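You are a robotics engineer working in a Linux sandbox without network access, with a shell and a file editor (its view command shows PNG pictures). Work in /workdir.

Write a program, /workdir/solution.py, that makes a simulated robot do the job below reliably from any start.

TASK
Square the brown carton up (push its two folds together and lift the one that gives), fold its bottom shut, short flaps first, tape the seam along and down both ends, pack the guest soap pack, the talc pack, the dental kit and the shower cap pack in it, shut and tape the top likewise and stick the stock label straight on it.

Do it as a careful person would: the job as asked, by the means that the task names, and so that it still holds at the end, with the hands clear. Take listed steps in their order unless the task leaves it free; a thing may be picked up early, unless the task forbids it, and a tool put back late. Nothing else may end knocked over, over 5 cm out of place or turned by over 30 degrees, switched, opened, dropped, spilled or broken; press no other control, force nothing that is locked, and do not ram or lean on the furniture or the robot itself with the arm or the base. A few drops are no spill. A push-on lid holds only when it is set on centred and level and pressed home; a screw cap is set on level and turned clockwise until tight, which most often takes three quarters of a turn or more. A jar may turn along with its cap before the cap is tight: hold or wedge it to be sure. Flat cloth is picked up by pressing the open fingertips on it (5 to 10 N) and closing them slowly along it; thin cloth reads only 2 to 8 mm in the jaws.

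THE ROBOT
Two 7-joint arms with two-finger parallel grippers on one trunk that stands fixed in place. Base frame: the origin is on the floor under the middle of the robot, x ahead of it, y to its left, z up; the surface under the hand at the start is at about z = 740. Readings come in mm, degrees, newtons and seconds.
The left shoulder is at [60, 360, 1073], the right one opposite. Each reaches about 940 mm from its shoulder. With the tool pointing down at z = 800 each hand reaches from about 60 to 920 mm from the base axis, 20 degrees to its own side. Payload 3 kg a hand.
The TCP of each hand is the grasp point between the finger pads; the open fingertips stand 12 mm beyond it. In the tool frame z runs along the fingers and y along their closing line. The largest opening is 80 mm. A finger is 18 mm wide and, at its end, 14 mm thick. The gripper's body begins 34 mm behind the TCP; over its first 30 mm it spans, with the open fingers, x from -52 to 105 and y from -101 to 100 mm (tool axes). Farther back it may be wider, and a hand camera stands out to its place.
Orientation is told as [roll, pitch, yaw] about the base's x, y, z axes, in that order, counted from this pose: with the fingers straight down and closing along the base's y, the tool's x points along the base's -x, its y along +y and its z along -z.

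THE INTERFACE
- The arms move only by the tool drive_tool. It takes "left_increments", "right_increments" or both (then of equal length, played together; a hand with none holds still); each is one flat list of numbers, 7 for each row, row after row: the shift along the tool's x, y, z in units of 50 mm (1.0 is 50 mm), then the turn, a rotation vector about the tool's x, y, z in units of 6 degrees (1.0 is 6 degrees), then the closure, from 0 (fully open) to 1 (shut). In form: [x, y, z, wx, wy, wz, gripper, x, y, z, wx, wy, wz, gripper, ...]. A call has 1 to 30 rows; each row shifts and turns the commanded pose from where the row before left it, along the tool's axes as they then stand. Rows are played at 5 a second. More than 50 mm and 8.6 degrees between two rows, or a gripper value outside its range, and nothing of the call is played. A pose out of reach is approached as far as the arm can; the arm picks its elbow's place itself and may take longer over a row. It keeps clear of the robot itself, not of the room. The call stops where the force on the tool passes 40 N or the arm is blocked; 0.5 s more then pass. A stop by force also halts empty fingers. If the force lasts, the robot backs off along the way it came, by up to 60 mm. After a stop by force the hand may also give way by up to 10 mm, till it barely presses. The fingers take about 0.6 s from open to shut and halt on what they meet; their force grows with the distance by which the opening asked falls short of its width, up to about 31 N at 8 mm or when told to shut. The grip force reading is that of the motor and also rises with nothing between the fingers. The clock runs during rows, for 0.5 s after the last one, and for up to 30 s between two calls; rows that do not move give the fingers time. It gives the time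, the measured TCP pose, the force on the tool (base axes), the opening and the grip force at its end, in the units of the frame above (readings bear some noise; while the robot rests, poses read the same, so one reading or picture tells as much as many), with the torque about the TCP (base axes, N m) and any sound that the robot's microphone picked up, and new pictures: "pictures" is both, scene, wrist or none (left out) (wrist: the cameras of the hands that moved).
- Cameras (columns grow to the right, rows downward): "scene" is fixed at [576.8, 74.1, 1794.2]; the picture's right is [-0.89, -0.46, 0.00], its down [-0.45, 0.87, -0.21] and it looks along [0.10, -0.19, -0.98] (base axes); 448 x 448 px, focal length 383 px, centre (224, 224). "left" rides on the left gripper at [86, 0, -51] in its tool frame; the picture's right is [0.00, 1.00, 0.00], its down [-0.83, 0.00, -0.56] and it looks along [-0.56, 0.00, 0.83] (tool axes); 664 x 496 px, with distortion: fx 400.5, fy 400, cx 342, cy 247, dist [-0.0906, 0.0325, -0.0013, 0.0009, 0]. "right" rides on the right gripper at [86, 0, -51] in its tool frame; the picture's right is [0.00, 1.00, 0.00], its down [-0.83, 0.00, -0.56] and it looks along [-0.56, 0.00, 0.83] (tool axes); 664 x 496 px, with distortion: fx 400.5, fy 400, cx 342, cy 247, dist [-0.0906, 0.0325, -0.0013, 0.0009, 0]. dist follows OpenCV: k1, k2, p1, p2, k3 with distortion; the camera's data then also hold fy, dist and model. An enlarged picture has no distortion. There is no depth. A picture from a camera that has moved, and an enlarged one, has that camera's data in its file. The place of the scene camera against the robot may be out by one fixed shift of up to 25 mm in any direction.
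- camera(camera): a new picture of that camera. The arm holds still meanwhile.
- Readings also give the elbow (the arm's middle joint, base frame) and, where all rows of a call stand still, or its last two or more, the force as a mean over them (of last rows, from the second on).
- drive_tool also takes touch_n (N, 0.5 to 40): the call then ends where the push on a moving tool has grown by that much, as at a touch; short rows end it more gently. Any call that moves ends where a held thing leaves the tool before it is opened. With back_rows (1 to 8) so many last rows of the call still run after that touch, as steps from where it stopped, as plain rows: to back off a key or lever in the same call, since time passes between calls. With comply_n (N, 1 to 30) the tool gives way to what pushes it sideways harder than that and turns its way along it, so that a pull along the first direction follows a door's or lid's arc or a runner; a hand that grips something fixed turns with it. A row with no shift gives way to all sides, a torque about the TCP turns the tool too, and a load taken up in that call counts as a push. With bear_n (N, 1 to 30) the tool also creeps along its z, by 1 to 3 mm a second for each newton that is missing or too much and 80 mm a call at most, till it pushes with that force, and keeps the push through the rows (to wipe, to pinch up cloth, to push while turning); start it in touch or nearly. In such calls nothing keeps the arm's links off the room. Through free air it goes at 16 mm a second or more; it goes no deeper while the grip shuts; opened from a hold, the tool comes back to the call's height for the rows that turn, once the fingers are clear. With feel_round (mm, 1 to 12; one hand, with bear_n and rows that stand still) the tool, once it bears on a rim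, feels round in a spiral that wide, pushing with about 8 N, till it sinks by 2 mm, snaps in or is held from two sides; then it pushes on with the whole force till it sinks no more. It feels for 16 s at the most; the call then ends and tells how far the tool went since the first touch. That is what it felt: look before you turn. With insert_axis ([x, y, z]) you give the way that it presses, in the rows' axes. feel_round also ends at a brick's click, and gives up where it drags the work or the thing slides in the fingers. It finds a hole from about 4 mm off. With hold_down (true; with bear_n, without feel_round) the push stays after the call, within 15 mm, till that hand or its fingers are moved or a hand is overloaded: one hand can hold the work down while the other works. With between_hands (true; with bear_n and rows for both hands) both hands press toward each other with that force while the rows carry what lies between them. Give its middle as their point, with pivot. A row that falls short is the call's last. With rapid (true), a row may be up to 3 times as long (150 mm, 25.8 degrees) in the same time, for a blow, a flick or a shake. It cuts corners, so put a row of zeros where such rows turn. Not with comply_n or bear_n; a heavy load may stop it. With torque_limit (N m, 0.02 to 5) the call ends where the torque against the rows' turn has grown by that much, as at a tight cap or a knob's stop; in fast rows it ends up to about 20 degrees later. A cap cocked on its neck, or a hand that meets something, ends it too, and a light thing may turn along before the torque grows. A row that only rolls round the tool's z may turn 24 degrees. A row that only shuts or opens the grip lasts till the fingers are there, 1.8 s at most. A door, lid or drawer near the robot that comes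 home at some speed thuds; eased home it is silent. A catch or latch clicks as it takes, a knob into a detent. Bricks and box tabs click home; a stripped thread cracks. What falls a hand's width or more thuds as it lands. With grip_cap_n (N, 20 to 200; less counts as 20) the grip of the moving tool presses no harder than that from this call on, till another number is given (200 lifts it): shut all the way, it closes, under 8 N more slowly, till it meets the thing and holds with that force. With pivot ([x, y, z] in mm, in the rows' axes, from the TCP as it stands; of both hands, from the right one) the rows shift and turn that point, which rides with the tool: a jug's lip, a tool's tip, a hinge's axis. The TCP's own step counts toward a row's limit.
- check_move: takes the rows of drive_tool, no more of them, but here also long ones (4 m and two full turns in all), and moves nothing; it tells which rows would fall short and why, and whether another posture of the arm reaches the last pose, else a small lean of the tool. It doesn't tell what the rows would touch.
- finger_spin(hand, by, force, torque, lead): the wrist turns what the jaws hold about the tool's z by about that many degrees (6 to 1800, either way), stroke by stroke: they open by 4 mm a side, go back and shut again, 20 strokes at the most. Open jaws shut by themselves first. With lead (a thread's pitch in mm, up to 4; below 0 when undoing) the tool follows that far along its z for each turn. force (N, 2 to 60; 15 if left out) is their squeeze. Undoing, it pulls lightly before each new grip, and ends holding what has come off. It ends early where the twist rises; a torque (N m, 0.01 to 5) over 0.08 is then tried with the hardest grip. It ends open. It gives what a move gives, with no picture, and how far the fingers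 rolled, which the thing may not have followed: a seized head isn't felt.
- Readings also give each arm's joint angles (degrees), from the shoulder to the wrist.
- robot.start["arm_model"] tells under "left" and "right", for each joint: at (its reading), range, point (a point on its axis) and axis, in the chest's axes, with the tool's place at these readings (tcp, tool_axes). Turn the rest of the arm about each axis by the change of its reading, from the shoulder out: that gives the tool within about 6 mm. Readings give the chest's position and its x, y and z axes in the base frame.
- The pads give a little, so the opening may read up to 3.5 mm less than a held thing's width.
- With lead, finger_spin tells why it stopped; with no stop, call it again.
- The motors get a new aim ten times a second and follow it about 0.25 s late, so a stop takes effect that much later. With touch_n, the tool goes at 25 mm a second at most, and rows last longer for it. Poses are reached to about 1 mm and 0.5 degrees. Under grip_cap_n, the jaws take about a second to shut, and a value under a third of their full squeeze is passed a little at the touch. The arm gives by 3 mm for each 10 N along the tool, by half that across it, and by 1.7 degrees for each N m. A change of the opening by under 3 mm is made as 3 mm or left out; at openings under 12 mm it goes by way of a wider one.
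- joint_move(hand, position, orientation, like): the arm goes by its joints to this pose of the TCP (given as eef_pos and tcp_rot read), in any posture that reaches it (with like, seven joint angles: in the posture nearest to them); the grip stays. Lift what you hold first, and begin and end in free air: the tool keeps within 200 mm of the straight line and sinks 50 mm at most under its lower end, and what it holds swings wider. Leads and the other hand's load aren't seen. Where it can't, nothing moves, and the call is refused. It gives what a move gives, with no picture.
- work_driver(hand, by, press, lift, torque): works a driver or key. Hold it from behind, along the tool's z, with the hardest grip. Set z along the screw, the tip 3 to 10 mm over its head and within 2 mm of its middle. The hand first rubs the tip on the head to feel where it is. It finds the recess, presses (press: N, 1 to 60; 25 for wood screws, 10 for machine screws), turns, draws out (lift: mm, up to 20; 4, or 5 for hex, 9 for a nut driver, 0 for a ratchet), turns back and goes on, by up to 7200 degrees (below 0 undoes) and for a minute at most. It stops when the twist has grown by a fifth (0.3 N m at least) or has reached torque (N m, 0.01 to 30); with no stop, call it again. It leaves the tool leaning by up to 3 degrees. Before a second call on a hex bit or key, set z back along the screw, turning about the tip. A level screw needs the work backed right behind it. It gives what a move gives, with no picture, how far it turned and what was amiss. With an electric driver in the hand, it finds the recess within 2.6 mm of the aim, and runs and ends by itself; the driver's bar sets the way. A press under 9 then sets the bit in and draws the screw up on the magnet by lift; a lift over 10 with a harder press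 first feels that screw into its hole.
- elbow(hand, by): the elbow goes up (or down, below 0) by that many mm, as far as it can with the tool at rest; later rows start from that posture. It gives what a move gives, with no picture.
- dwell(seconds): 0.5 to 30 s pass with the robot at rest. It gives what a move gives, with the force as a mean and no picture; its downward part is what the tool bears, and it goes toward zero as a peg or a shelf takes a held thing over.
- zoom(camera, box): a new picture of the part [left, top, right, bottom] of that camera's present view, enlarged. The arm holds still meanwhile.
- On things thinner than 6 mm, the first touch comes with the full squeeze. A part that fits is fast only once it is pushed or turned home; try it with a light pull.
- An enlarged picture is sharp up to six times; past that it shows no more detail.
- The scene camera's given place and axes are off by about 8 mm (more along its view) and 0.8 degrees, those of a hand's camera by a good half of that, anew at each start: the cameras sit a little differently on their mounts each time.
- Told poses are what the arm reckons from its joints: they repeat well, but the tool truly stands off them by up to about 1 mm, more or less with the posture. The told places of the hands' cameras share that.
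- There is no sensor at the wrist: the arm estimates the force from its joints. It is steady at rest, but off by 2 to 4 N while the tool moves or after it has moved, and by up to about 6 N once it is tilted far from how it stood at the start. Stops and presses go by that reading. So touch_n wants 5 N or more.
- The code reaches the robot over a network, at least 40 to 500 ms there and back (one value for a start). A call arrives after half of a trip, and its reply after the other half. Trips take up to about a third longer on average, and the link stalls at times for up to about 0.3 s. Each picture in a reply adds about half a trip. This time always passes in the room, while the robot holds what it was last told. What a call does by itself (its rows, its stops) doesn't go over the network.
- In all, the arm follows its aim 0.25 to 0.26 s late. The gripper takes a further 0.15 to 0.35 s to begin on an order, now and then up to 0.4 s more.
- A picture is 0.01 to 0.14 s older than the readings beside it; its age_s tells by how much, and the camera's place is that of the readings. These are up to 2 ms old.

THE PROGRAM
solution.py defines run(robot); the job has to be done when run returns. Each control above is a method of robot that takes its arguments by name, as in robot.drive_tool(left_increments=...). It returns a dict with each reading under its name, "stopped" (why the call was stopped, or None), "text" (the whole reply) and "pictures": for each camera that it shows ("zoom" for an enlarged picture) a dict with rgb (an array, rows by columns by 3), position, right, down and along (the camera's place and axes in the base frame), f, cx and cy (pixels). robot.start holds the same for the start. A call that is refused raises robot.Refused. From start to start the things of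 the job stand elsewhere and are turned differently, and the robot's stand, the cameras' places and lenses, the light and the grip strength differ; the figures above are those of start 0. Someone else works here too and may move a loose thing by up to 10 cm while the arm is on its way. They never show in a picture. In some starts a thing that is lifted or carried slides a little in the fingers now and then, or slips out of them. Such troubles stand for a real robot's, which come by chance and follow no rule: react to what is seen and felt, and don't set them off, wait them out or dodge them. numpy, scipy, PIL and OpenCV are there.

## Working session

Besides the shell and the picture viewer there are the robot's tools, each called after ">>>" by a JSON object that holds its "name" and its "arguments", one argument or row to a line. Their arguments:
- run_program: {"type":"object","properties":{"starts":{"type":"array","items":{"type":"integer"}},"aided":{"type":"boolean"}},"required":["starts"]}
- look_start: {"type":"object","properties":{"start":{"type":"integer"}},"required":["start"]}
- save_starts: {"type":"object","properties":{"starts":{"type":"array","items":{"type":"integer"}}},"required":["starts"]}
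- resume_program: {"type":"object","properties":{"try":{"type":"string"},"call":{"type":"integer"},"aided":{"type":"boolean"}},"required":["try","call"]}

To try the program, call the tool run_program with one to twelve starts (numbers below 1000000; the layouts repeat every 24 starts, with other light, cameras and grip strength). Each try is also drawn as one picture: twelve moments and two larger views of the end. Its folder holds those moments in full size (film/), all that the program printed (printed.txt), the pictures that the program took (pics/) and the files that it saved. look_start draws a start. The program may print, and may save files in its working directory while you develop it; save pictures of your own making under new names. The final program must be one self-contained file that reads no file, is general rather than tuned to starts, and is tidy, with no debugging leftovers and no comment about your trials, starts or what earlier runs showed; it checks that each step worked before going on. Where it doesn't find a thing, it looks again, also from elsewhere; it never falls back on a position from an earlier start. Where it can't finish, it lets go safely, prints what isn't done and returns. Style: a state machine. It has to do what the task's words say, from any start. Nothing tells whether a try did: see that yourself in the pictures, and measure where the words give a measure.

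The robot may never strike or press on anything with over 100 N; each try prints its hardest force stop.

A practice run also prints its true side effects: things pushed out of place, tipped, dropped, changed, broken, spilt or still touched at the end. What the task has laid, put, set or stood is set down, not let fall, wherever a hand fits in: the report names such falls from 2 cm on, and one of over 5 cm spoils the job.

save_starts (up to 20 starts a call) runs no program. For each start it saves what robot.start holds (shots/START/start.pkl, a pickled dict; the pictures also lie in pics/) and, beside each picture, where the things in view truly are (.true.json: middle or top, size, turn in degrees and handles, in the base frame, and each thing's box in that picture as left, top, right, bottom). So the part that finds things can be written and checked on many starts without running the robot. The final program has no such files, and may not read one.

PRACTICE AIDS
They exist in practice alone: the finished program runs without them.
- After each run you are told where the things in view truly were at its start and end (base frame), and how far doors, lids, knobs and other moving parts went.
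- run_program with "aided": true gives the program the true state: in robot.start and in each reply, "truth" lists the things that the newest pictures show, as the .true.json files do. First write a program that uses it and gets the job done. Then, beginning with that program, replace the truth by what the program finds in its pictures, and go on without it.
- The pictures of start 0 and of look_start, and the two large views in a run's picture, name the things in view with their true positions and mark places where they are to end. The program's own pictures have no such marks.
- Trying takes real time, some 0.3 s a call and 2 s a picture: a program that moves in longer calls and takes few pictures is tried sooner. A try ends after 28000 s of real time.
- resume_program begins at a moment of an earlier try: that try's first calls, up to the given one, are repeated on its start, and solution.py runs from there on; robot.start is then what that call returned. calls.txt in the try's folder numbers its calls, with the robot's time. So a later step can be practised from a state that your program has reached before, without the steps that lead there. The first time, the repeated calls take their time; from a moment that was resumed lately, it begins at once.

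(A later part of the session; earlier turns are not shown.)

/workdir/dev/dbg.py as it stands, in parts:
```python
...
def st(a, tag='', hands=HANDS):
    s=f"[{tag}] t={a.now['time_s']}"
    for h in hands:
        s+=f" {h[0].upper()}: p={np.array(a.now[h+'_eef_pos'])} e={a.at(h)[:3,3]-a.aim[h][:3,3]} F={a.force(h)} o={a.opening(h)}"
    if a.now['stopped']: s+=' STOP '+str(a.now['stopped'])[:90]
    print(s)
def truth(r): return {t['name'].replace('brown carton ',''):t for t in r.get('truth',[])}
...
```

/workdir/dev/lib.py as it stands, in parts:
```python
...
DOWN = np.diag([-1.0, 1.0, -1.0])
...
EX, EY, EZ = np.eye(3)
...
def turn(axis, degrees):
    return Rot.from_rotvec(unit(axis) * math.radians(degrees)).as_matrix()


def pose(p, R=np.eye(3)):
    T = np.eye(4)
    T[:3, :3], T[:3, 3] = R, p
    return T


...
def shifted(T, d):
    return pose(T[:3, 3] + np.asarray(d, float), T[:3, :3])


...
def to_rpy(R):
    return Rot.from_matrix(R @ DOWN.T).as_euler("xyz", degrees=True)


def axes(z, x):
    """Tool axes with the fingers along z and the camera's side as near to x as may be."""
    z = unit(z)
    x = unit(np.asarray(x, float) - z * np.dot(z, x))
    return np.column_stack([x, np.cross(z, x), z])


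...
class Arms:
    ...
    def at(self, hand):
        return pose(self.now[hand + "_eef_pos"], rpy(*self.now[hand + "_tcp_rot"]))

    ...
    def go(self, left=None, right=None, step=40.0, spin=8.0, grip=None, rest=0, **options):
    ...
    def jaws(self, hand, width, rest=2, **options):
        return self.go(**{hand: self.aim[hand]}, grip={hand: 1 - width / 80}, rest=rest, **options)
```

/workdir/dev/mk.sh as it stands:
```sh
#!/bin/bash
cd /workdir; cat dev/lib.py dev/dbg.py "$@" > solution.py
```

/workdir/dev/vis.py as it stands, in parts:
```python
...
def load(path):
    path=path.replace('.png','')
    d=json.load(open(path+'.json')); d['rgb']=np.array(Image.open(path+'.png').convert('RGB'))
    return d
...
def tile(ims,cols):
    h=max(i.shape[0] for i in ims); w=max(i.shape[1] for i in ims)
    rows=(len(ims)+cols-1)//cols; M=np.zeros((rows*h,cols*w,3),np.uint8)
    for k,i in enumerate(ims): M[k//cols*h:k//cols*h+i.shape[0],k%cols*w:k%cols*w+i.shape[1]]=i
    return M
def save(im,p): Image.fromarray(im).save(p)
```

View /workdir/dev/m2.png

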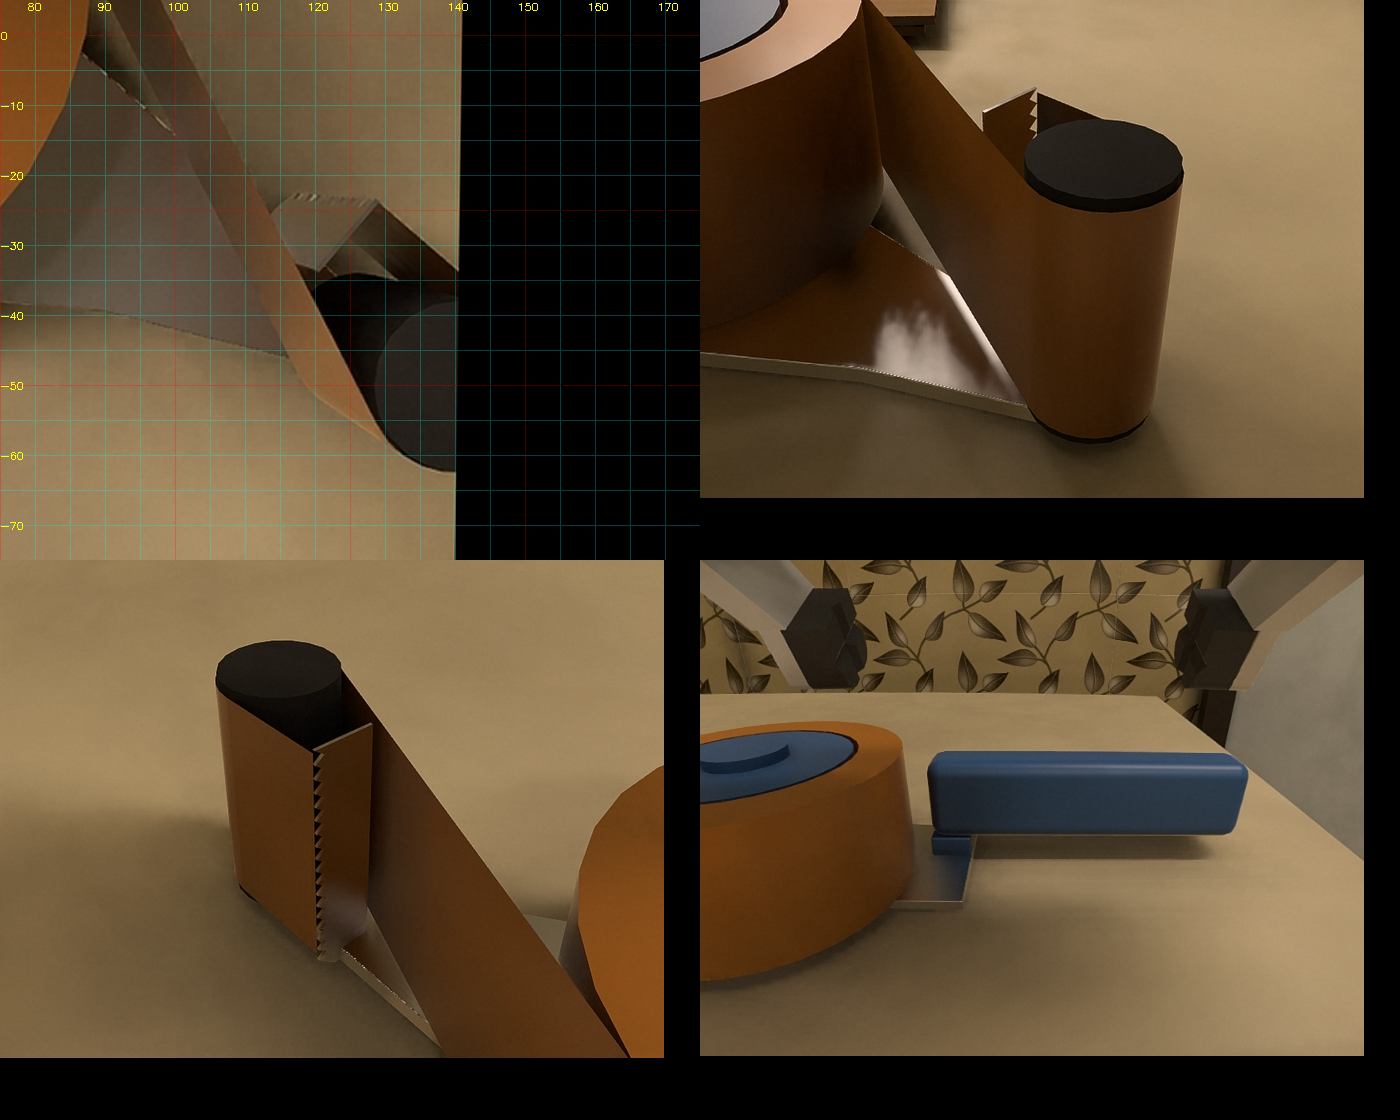

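```bash
cd /workdir; cat >> dev/dbg.py <<'E'
sin=lambda d: math.sin(math.radians(d)); cos=lambda d: math.cos(math.radians(d))
def names(r): print('     things:',[ (t['name'],t.get('centre'),t.get('size')) for t in r.get('truth',[]) if 'tape' in t['name']])
E
cat > dev/e7.py <<'E'
ROLLER=np.array([141,-50,0.])
def run(robot):
    a=Arms(robot)
    g=truth(robot.start)['blue tape gun']
    G=pose(g['centre'],turn(EZ,g['yaw']))
    H=pose([-32,-12.5,2],DOWN)
    a.go(right=shifted(G@H,[0,0,100]),left=pose([600,-30,900],axes([0,-sin(25),-cos(25)],EY)),grip={'right':.3,'left':0})
    a.go(right=G@H,left=pose([600,-30,762],axes([0,-sin(25),-cos(25)],EY)),step=25,rest=2)
    a.go(left=shifted(a.aim['left'],[0,0,-5]),step=4,rest=2)
    a.jaws('right',0); st(a,'grasp')
    a.go(right=shifted(G@H,[0,0,200]),step=20,rest=2,pictures='both'); st(a,'lift'); print(truth(a.now).get('blue tape gun'), a.now['right_torque'])
    def gun(p,psi):
        R=np.c_[[cos(psi),0,-sin(psi)],[sin(psi),0,cos(psi)],[0,-1,0]]
        return pose(np.array(p)-R@ROLLER,R)@H
    def tq(tag): st(a,tag,['right']); print('        tq',a.now['right_torque'],to_rpy(a.at('right')[:3,:3]).round(1))
    a.go(right=gun([700,-260,850],55),rest=2); tq('up')
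    a.go(right=gun([700,-260,775],55),rest=2); tq('near'); robot.camera(camera='left')
    for z in [768,765,762,759,756]:
        a.go(right=gun([700,-260,z],55),rest=2); tq(z)
    for x in [680,650,620,590]:
        a.go(right=gun([x,-260,756],55),step=8,rest=2); tq(x)
    names(robot.camera(camera='left'));names(robot.camera(camera='scene'))
    for z in [770,800,830]:
        a.go(right=gun([570,-260,z],55),step=8,rest=2); tq(z)
    names(robot.camera(camera='left'))
E
dev/mk.sh dev/e7.py
```

```text
(no output)
```

>>> {"name": "run_program", "arguments": {
  "starts": [6],
  "aided": true
}}

```text
start 6: the program ran to its end; ended at 39 s after 23 calls; force stops 0; side effects: gc carton left is still touched; gc gun is still touched; gc soap is still touched; picture: runs/013_start6/film.png
truly, at the start (base frame, mm): brown carton middle [594.0, -94.0, 742.0], turned -78.0 degrees; guest soap pack middle [638.0, 109.0, 756.0], turned 29.0 degrees; brown carton inside top [551.0, -104.0, 818.0], turned -78.0 degrees; talc pack middle [518.0, 127.0, 757.0], turned -121.0 degrees; dental kit middle [556.0, 240.0, 754.0], turned -16.0 degrees; shower cap pack middle [693.0, 293.0, 754.0], turned 89.0 degrees; stock label middle [818.0, 93.0, 815.0], turned -61.0 degrees; brown carton back bottom flap middle [538.0, -259.0, 751.0], turned to 0.0 degrees (shut 90.0, open 0.0); brown carton back wall middle [625.0, -241.0, 751.0], turned to 178.0 degrees (shut 90.0, open 0.0); brown carton front bottom flap middle [508.0, -113.0, 742.0], turned to 0.0 degrees (shut 90.0, open 0.0); brown carton left bottom flap middle [504.0, -78.0, 748.0], turned to 0.0 degrees (shut 90.0, open 0.0); brown carton left wall middle [587.0, -60.0, 748.0], turned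 to 2.0 degrees (shut 90.0, open 0.0); brown carton back top flap middle [712.0, -223.0, 751.0], turned to 0.0 degrees (shut 90.0, open 0.0); brown carton front top flap middle [681.0, -76.0, 742.0], turned to 0.0 degrees (shut 90.0, open 0.0); brown carton left top flap middle [670.0, -43.0, 748.0], turned to 0.0 degrees (shut 90.0, open 0.0); blue tape gun middle [701.0, -497.0, 769.0], turned 4.0 degrees
truly, at the end (base frame, mm): brown carton middle [594.0, -94.0, 742.0], turned -78.0 degrees; guest soap pack middle [638.0, 110.0, 756.0], turned 30.0 degrees; brown carton inside top [551.0, -104.0, 818.0], turned -78.0 degrees; talc pack middle [518.0, 127.0, 757.0], turned -121.0 degrees; dental kit middle [556.0, 240.0, 754.0], turned -16.0 degrees; shower cap pack middle [693.0, 293.0, 754.0], turned 89.0 degrees; stock label middle [818.0, 93.0, 815.0], turned -61.0 degrees; brown carton left wall middle [587.0, -60.0, 748.0], turned to 2.0 degrees (shut 90.0, open 0.0); blue tape gun middle [535.0, -259.0, 976.0], turned 0.0 degrees; brown carton left top flap middle [670.0, -43.0, 748.0], turned to 0.3 degrees (shut 90.0, open 0.0); brown carton front top flap middle [681.0, -76.0, 742.0], turned to 0.1 degrees (shut 90.0, open 0.0); brown carton left bottom flap middle [504.0, -78.0, 748.0], turned to 0.0 degrees (shut 90.0, open 0.0); brown carton front bottom flap middle [508.0, -113.0, 742.0], turned to 0.1 degrees (shut 90.0, open 0.0); brown carton back wall middle [625.0, -241.0, 751.0], turned to 178.0 degrees (shut 90.0, open 0.0); brown carton back top flap middle [712.0, -223.0, 751.0], turned to 0.4 degrees (shut 90.0, open 0.0); brown carton back bottom flap middle [538.0, -259.0, 751.0], turned to 0.0 degrees (shut 90.0, open 0.0)
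truly, parts that move: brown carton back bottom flap turns from 90 (shut) to 0 (open) degrees: 0 at the start, 0 to 0 on the way, 0 at the end; brown carton back wall turns from 90 (shut) to 0 (open) degrees: 178 at the start, 178 to 178 on the way, 178 at the end; brown carton front bottom flap turns from 90 (shut) to 0 (open) degrees: 0 at the start, 0 to 0.1 on the way, 0.1 at the end; brown carton left bottom flap turns from 90 (shut) to 0 (open) degrees: 0 at the start, 0 to 0 on the way, 0 at the end; brown carton left wall turns from 90 (shut) to 0 (open) degrees: 2 at the start, 2 to 2 on the way, 2 at the end; brown carton back top flap turns from 90 (shut) to 0 (open) degrees: 0 at the start, 0 to 0.5 on the way, 0.4 at the end; brown carton front top flap turns from 90 (shut) to 0 (open) degrees: 0 at the start, 0 to 0.1 on the way, 0.1 at the end; brown carton left top flap turns from 90 (shut) to 0 (open) degrees: 0 at the start, 0 to 0.3 on the way, 0.3 at the end
.7 -511.9  771.8] e=[-0.2 -0.2  0.8] F=[-0.7 -0.2  2.4] o=22.0
[lift] t=12.1 L: p=[601.  -29.5 763.8] e=[1.  0.5 6.8] F=[-1.6 -1.9 13.4] o=80.0 R: p=[ 668.9 -511.8  971.3] e=[-1.  -0.1  0.3] F=[-1.1  0.3 -4.1] o=22.0
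{'name': 'blue tape gun', 'centre': [701.0, -492.0, 968.0], 'size': [307.0, 125.0, 58.0], 'yaw': 4.0, 'tilt': 0, 'foot_top_z': [938.0, 998.0], 'handles': [[609.0, -516.0, 969.0]]} [-0.08, 0.02, 0.03]
[up] t=16.2 R: p=[ 631.5 -262.7 1013.7] e=[ 0.  -0.7  0.5] F=[-2.6 -0.8 -5.3] o=22.0
        tq [0.44, 0.21, -0.07] [90.4 55.   0.1]
[near] t=17.7 R: p=[ 630.6 -261.9  938.9] e=[-0.9  0.1  0.7] F=[-2.  -0.1 -5.8] o=22.0
        tq [0.44, 0.33, -0.2] [90.3 55.   0.1]
[768] t=19.3 R: p=[ 631.6 -261.9  931.4] e=[0.1 0.1 0.2] F=[-2.4 -0.2 -4.4] o=22.0
        tq [0.17, 0.26, -0.14] [90.3 55.   0.1]
[765] t=20.6 R: p=[ 631.4 -261.9  928.7] e=[-0.1  0.1  0.5] F=[-1.7 -0.3 -4. ] o=22.0
        tq [0.12, 0.25, -0.04] [90.3 55.   0.1]
[762] t=21.9 R: p=[ 631.2 -262.   926.3] e=[-0.3  0.   1.1] F=[-1.9  0.3 -1.1] o=22.0
        tq [0.23, 0.1, 0.07] [90.3 54.7  0. ]
[759] t=23.2 R: p=[ 632.  -261.9  925. ] e=[0.5 0.1 2.8] F=[-2.8 -0.3  3.6] o=22.0
        tq [0.3, -0.25, 0.01] [90.3 54.   0.1]
[756] t=24.5 R: p=[ 632.4 -261.4  923.5] e=[0.9 0.6 4.3] F=[-3.4 -0.3  8. ] o=22.0
        tq [0.29, -0.6, -0.02] [90.4 53.4  0.2]
[680] t=26.2 R: p=[ 612.5 -261.7  923.2] e=[1.  0.3 4. ] F=[-0.3 -0.7  4. ] o=22.0
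        tq [0.67, -0.66, 0.05] [90.5 53.1  0.2]
[650] t=28.1 R: p=[ 582.4 -261.5  922.7] e=[0.9 0.5 3.5] F=[ 0.3 -0.   5.8] o=22.0
        tq [0.47, -0.72, 0.08] [90.5 53.1  0.1]
[620] t=29.9 R: p=[ 552.7 -261.5  922.5] e=[1.2 0.5 3.3] F=[-0.2  0.5  4.5] o=22.2
        tq [0.77, -0.58, 0.09] [90.4 53.3  0.1]
[590] t=31.8 R: p=[ 522.1 -261.9  922.8] e=[0.6 0.1 3.6] F=[-0.6  0.2  3.2] o=22.2
        tq [0.67, -0.48, -0.04] [90.5 53.4  0.2]
     things: [('blue tape gun', [556.0, -259.0, 907.0], [307.0, 125.0, 58.0])]
     things: [('blue tape gun', [556.0, -259.0, 907.0], [307.0, 125.0, 58.0])]
[770] t=34.3 R: p=[ 502.  -261.8  933.5] e=[0.5 0.2 0.3] F=[-0.7  1.3 -5.7] o=22.0
        tq [0.47, 0.31, -0.12] [90.3 55.   0. ]
[800] t=36.2 R: p=[ 501.8 -261.7  963.4] e=[0.3 0.3 0.2] F=[-0.9 -0.8 -6.5] o=22.0
        tq [0.54, 0.44, -0.02] [90.3 55.   0.1]
[830] t=38.1 R: p=[ 502.1 -261.9  992.7] e=[ 0.6  0.1 -0.5] F=[-1.9 -0.3 -7. ] o=22.0
        tq [0.67, 0.24, -0.17] [90.3 55.   0.1]
     things: [('blue tape gun', [535.0, -259.0, 976.0], [307.0, 125.0, 58.0])]
```

```bash
cd /workdir/dev; cat > pv.py <<'E'
import sys,glob
from vis import *
# usage: pv.py run cols scale pattern...
run=sorted(glob.glob(f'/workdir/runs/{sys.argv[1]}*'))[-1]; cols=int(sys.argv[2]); sc=float(sys.argv[3]); ims=[]
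for pat in sys.argv[4:]:
    for f in sorted(glob.glob(f'{run}/pics/{pat}.png')):
        if '/000_' in f and not pat.startswith('000'): continue
        c=load(f); im=c['rgb']
        if c['down'][2]>0.2 : im=im[::-1,::-1]
        im=cv2.resize(np.ascontiguousarray(im),None,fx=sc,fy=sc,interpolation=cv2.INTER_AREA if sc<1 else cv2.INTER_CUBIC)
        cv2.putText(im,f.split('/')[-1][:-4],(3,12),0,.45,(255,255,0)); ims.append(im)
print(len(ims)); save(tile(ims,min(cols,len(ims))),'/workdir/dev/m1.png')
E
python3 pv.py 013 3 0.9 '*left' '*right' '*scene'
```

```text
6
```

View /workdir/dev/m1.png

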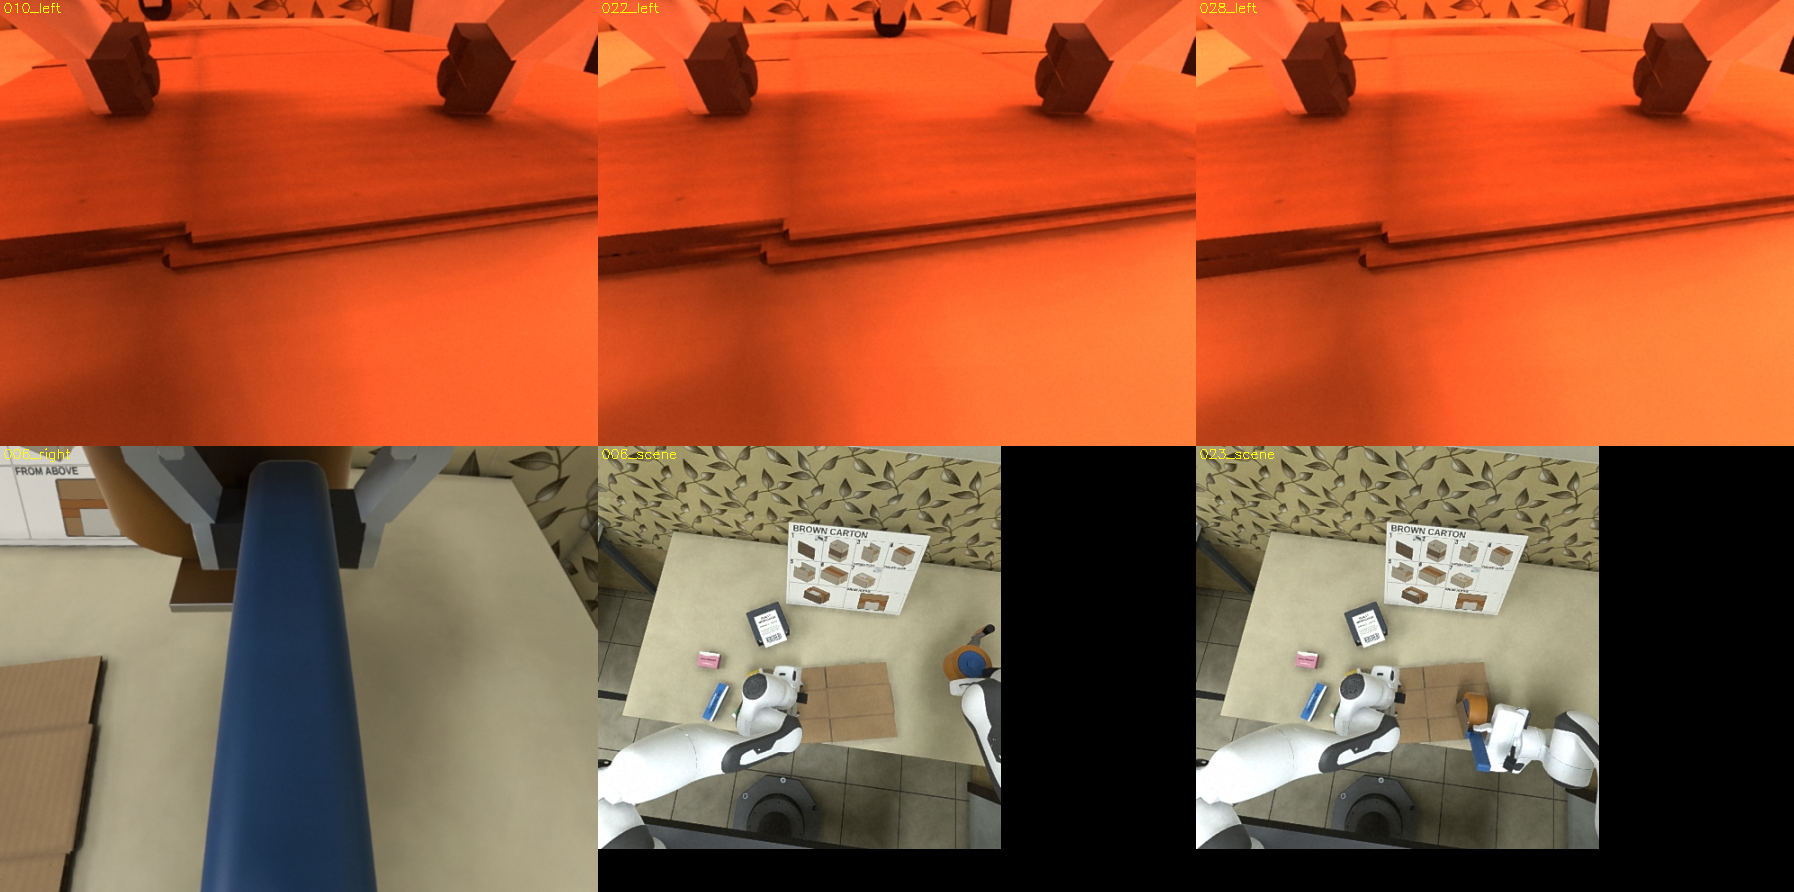

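```bash
cd /workdir; ls; ls dev runs; cat dev/lib.py; cat dev/dbg.py; cat dev/mk.sh
```

```text
dev
pics
runs
shots
solution.py
start0
dev:
base0.py
dbg.py
e1.py
e2.py
e3.py
e4.py
e5.py
e6.py
e7.py
lib.py
m1.png
m2.png
mk.sh
mont.py
pv.py
r_000_left.png
r_000_right.png
r_000_scene.png
r_001_right.png
r_002_zoom.png
r_003_right.png
r_003_zoom.png
r_004_right.png
r_005_right.png
r_006_right.png
r_008_right.png
r_011_right.png
r_012_left.png
r_013_left.png
r_014_left.png
r_017_left.png
r_018_right.png
r_018_scene.png
r_019_left.png
r_020_left.png
vis.py

runs:
003_start0
004_start0
005_start0
006_start0
007_start8
008_start3
009_start3
010_start3
011_start3
012_start4
013_start6
import math
import numpy as np
import cv2
from scipy.spatial.transform import Rotation as Rot

DOWN = np.diag([-1.0, 1.0, -1.0])
HANDS = ("left", "right")
EX, EY, EZ = np.eye(3)
CAM_AT = np.array([86.0, 0.0, -51.0])


def unit(v):
    v = np.asarray(v, float)
    return v / np.linalg.norm(v)


def turn(axis, degrees):
    return Rot.from_rotvec(unit(axis) * math.radians(degrees)).as_matrix()


def pose(p, R=np.eye(3)):
    T = np.eye(4)
    T[:3, :3], T[:3, 3] = R, p
    return T


def inv(T):
    return pose(-T[:3, :3].T @ T[:3, 3], T[:3, :3].T)


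def apply(T, points):
    return np.asarray(points, float) @ T[:3, :3].T + T[:3, 3]


def shifted(T, d):
    return pose(T[:3, 3] + np.asarray(d, float), T[:3, :3])


def rpy(r, p, y):
    return Rot.from_euler("xyz", [r, p, y], degrees=True).as_matrix() @ DOWN


def to_rpy(R):
    return Rot.from_matrix(R @ DOWN.T).as_euler("xyz", degrees=True)


def axes(z, x):
    """Tool axes with the fingers along z and the camera's side as near to x as may be."""
    z = unit(z)
    x = unit(np.asarray(x, float) - z * np.dot(z, x))
    return np.column_stack([x, np.cross(z, x), z])


def gap(A, B):
    return (np.linalg.norm(A[:3, 3] - B[:3, 3]),
            math.degrees(Rot.from_matrix(A[:3, :3].T @ B[:3, :3]).magnitude()))


def blend(A, B, s):
    rv = Rot.from_matrix(A[:3, :3].T @ B[:3, :3]).as_rotvec()
    return pose(A[:3, 3] + s * (B[:3, 3] - A[:3, 3]), A[:3, :3] @ Rot.from_rotvec(rv * s).as_matrix())


def camera_pose(place, target, down):
    """Tool pose that puts the hand's camera at place, looking at target."""
    along = unit(np.asarray(target, float) - place)
    down = unit(np.asarray(down, float) - along * np.dot(along, down))
    mount = np.column_stack([EY, unit([-0.83, 0, -0.56]), unit([-0.56, 0, 0.83])])
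    R = np.column_stack([np.cross(down, along), down, along]) @ mount.T
    return pose(np.asarray(place, float) - R @ CAM_AT, R)


class Arms:
    def __init__(self, robot):
        self.robot = robot
        self.now = robot.start
        self.aim = {h: self.at(h) for h in HANDS}
        self.grip = {h: 0.0 if self.opening(h) > 78 else (1.0 if self.now[h + "_grip_force"] > 10 else 1 - self.opening(h) / 80) for h in HANDS}

    def at(self, hand):
        return pose(self.now[hand + "_eef_pos"], rpy(*self.now[hand + "_tcp_rot"]))

    def opening(self, hand):
        return self.now[hand + "_opening"]

    def force(self, hand):
        return np.array(self.now.get(hand + "_mean force", self.now[hand + "_contact_force"]), float)

    def rows(self, hand, path):
        out, last = [], self.aim[hand]
        for T, closure in path:
            step = inv(last) @ T
            out += list(step[:3, 3] / 50) + list(np.degrees(Rot.from_matrix(step[:3, :3]).as_rotvec()) / 6) + [closure]
            last = T
        return [float(v) for v in out]

    def play(self, paths, pictures=None, **options):
        n = len(next(iter(paths.values())))
        for first in range(0, n, 30):
            part = {h: p[first:first + 30] for h, p in paths.items()}
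            call = {h + "_increments": self.rows(h, p) for h, p in part.items()}
            if pictures and first + 30 >= n:
                call["pictures"] = pictures
            self.now = self.robot.drive_tool(**call, **options)
            for h, p in part.items():
                self.aim[h], self.grip[h] = p[-1]
                short = h + " hand out of reach" in self.now["text"]
                if self.now["stopped"] or "bear_n" in options or "comply_n" in options or short:
                    self.aim[h] = self.at(h)
            if self.now["stopped"]:
                break
        return self.now

    def go(self, left=None, right=None, step=40.0, spin=8.0, grip=None, rest=0, **options):
        goals = {h: (g if isinstance(g, list) else [g]) for h, g in zip(HANDS, (left, right)) if g is not None}
        grip = grip or {}
        paths = {h: [] for h in goals}
        last = {h: self.aim[h] for h in goals}
        for k in range(max(len(g) for g in goals.values())):
            to = {h: g[min(k, len(g) - 1)] for h, g in goals.items()}
            n = max(1, *(math.ceil(max(d / step, a / spin) - 1e-6) for d, a in (gap(last[h], to[h]) for h in goals)))
            for h in goals:
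                paths[h] += [(blend(last[h], to[h], (i + 1) / n), grip.get(h, self.grip[h])) for i in range(n)]
            last = to
        for h in goals:
            paths[h] += [paths[h][-1]] * rest
        return self.play(paths, **options)

    def jaws(self, hand, width, rest=2, **options):
        return self.go(**{hand: self.aim[hand]}, grip={hand: 1 - width / 80}, rest=rest, **options)
np.set_printoptions(precision=1, suppress=True, linewidth=200)
def st(a, tag='', hands=HANDS):
    s=f"[{tag}] t={a.now['time_s']}"
    for h in hands:
        s+=f" {h[0].upper()}: p={np.array(a.now[h+'_eef_pos'])} e={a.at(h)[:3,3]-a.aim[h][:3,3]} F={a.force(h)} o={a.opening(h)}"
    if a.now['stopped']: s+=' STOP '+str(a.now['stopped'])[:90]
    print(s)
def truth(r): return {t['name'].replace('brown carton ',''):t for t in r.get('truth',[])}
def cst(r):
    T=truth(r); s='   '
    for n,t in T.items():
        if 'now' in t: s+=f"{''.join(w[:2] for w in n.split())}={t['now']:g} "
    if 'brown carton' in T:
        t=T['brown carton']; s+=f"C={t['centre']} yaw={t['yaw']} tilt={t['tilt']}"
    print(s)
_play=Arms.play
def _p(self,paths,pictures=None,**o):
    want={h:p[-1][0] for h,p in paths.items()}
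    r=_play(self,paths,pictures,**o)
    extra=[l for l in r['text'].split('\n') if not l.startswith(('time_s','left_','right_','chest','left joints','right joints','stopped in row','stops so far'))]
    if extra: print('     TEXT',' / '.join(extra)[:300])
    for h in want:
        d,g=gap(want[h],self.at(h))
        if h+' hand out of reach' in r['text']: print('     SHORT',h,round(d),round(g),r[h+'_joint angles'])
    return r
Arms.play=_p
def wall(r):
    T=truth(r); t=T.get('left wall') or T.get('right wall') or {}
    c=T.get('brown carton',{})
    print('      wall',t.get('now'),'back',T.get('back wall',{}).get('now'),c.get('centre'),c.get('yaw'),c.get('tilt'))
sin=lambda d: math.sin(math.radians(d)); cos=lambda d: math.cos(math.radians(d))
def names(r): print('     things:',[ (t['name'],t.get('centre'),t.get('size')) for t in r.get('truth',[]) if 'tape' in t['name']])
#!/bin/bash
cd /workdir; cat dev/lib.py dev/dbg.py "$@" > solution.py
```

```bash
cd /workdir; cat dev/e5.py; echo ------; cat dev/e7.py; echo -----; cat dev/vis.py; cat dev/pv.py
```

```text
def run(robot):
    a=Arms(robot)
    c=truth(robot.start)['brown carton']
    u=turn(EZ,c['yaw']+0.2)@EX; v=np.cross(EZ,u); O=np.array([*c['centre'][:2],740.])
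    P=lambda uu,vv,z: O+uu*u+vv*v+z*EZ
    def tipL(uu,z,t=0):
        R=axes(-EZ*math.cos(math.radians(t))+u*math.sin(math.radians(t)),-u)
        low=9*abs(R[2,0])
        p=P(uu,0,z+2*low)-R@np.array([-9,0,12.5]); return pose(p,R)
    def tipR(uu,z,t=0):
        R=axes(-EZ*math.cos(math.radians(t))-u*math.sin(math.radians(t)),u)
        return pose(P(uu,0,z)-R@np.array([-9,0,12.5]),R)
    sin=lambda d: math.sin(math.radians(d)); cos=lambda d: math.cos(math.radians(d))
    a.go(left=shifted(tipL(-116,1,0),[0,0,120]),right=shifted(tipR(270,1),[0,0,120]),grip={'left':.45,'right':.45})
    a.go(left=tipL(-116,1.5,0),right=tipR(270,1.5),step=25,rest=2); st(a,'down')
    a.go(left=tipL(-110+12,1.5),right=tipR(260-13,1.5),step=4,rest=4); st(a,'squeeze')
    def both(th):
        k=np.interp(th,[0,8,25,90],[1,1,.25,.1])
        return tipL(-110+12*k,1.5,np.interp(th,[15,45],[0,27])),tipR(110+150*cos(th)-13*k+3*sin(th),1.5+150*sin(th)-np.interp(th,[0,30,90],[0,0,20]))
    last=0
    for th in [8,25,45,60,75,90]:
        L,R=zip(*[both(t) for t in np.linspace(last,th,8)[1:]]); last=th
        a.go(left=list(L),right=list(R),rest=2,pictures='scene'); st(a,th); wall(a.now)
    for k in range(3):
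        a.go(right=shifted(a.aim['right'],u*30),step=10,rest=2,pictures='scene'); st(a,k); wall(a.now)
    robot.dwell(seconds=10); cst(robot.camera(camera='scene'))
------
ROLLER=np.array([141,-50,0.])
def run(robot):
    a=Arms(robot)
    g=truth(robot.start)['blue tape gun']
    G=pose(g['centre'],turn(EZ,g['yaw']))
    H=pose([-32,-12.5,2],DOWN)
    a.go(right=shifted(G@H,[0,0,100]),left=pose([600,-30,900],axes([0,-sin(25),-cos(25)],EY)),grip={'right':.3,'left':0})
    a.go(right=G@H,left=pose([600,-30,762],axes([0,-sin(25),-cos(25)],EY)),step=25,rest=2)
    a.go(left=shifted(a.aim['left'],[0,0,-5]),step=4,rest=2)
    a.jaws('right',0); st(a,'grasp')
    a.go(right=shifted(G@H,[0,0,200]),step=20,rest=2,pictures='both'); st(a,'lift'); print(truth(a.now).get('blue tape gun'), a.now['right_torque'])
    def gun(p,psi):
        R=np.c_[[cos(psi),0,-sin(psi)],[sin(psi),0,cos(psi)],[0,-1,0]]
        return pose(np.array(p)-R@ROLLER,R)@H
    def tq(tag): st(a,tag,['right']); print('        tq',a.now['right_torque'],to_rpy(a.at('right')[:3,:3]).round(1))
    a.go(right=gun([700,-260,850],55),rest=2); tq('up')
    a.go(right=gun([700,-260,775],55),rest=2); tq('near'); robot.camera(camera='left')
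    for z in [768,765,762,759,756]:
        a.go(right=gun([700,-260,z],55),rest=2); tq(z)
    for x in [680,650,620,590]:
        a.go(right=gun([x,-260,756],55),step=8,rest=2); tq(x)
    names(robot.camera(camera='left'));names(robot.camera(camera='scene'))
    for z in [770,800,830]:
        a.go(right=gun([570,-260,z],55),step=8,rest=2); tq(z)
    names(robot.camera(camera='left'))
-----
import json, numpy as np, cv2, sys
from PIL import Image
def load(path):
    path=path.replace('.png','')
    d=json.load(open(path+'.json')); d['rgb']=np.array(Image.open(path+'.png').convert('RGB'))
    return d
def project(c,P):
    P=np.asarray(P,float)-np.array(c['position'])
    x,y,z=P@np.array(c['right']),P@np.array(c['down']),P@np.array(c['along'])
    x,y=x/z,y/z
    if c.get('dist') is not None:
        k1,k2,p1,p2,k3=c['dist']; r=x*x+y*y; g=1+r*(k1+r*(k2+r*k3))
        x,y=x*g+2*p1*x*y+p2*(r+2*x*x), y*g+p1*(r+2*y*y)+2*p2*x*y
    return np.stack([c['f']*x+c['cx'],c.get('fy',c['f'])*y+c['cy']],-1)
def rect(c,o,u,v,ur,vr,s=3,grid=10):
    us=np.arange(ur[0]*s,ur[1]*s)/s; vs=np.arange(vr[1]*s,vr[0]*s,-1)/s
    U,V=np.meshgrid(us,vs)
    P=np.array(o)+U[...,None]*np.array(u)+V[...,None]*np.array(v)
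    q=(project(c,P)-0.5).astype(np.float32)
    im=cv2.remap(c['rgb'],q[...,0],q[...,1],cv2.INTER_CUBIC)
    ov=im.copy()
    for a in range(int(np.ceil(ur[0]/grid))*grid,ur[1],grid):
        x=int((a-ur[0])*s); cv2.line(ov,(x,0),(x,im.shape[0]),(0,255,255) if a%(5*grid) else (255,0,0),1)
    for a in range(int(np.ceil(vr[0]/grid))*grid,vr[1],grid):
        y=int((vr[1]-a)*s); cv2.line(ov,(0,y),(im.shape[1],y),(0,255,255) if a%(5*grid) else (255,0,0),1)
    im=cv2.addWeighted(im,.75,ov,.25,0)
    for a in range(int(np.ceil(ur[0]/grid/2))*grid*2,ur[1],grid*2): cv2.putText(im,str(a),(int((a-ur[0])*s)-8,10),0,.35,(255,255,0))
    for a in range(int(np.ceil(vr[0]/grid/2))*grid*2,vr[1],grid*2): cv2.putText(im,str(a),(0,int((vr[1]-a)*s)+4),0,.35,(255,255,0))
    return im
def tile(ims,cols):
    h=max(i.shape[0] for i in ims); w=max(i.shape[1] for i in ims)
    rows=(len(ims)+cols-1)//cols; M=np.zeros((rows*h,cols*w,3),np.uint8)
    for k,i in enumerate(ims): M[k//cols*h:k//cols*h+i.shape[0],k%cols*w:k%cols*w+i.shape[1]]=i
    return M
def save(im,p): Image.fromarray(im).save(p)
import sys,glob
from vis import *
# usage: pv.py run cols scale pattern...
run=sorted(glob.glob(f'/workdir/runs/{sys.argv[1]}*'))[-1]; cols=int(sys.argv[2]); sc=float(sys.argv[3]); ims=[]
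for pat in sys.argv[4:]:
    for f in sorted(glob.glob(f'{run}/pics/{pat}.png')):
        if '/000_' in f and not pat.startswith('000'): continue
        c=load(f); im=c['rgb']
        if c['down'][2]>0.2 : im=im[::-1,::-1]
        im=cv2.resize(np.ascontiguousarray(im),None,fx=sc,fy=sc,interpolation=cv2.INTER_AREA if sc<1 else cv2.INTER_CUBIC)
        cv2.putText(im,f.split('/')[-1][:-4],(3,12),0,.45,(255,255,0)); ims.append(im)
print(len(ims)); save(tile(ims,min(cols,len(ims))),'/workdir/dev/m1.png')
```

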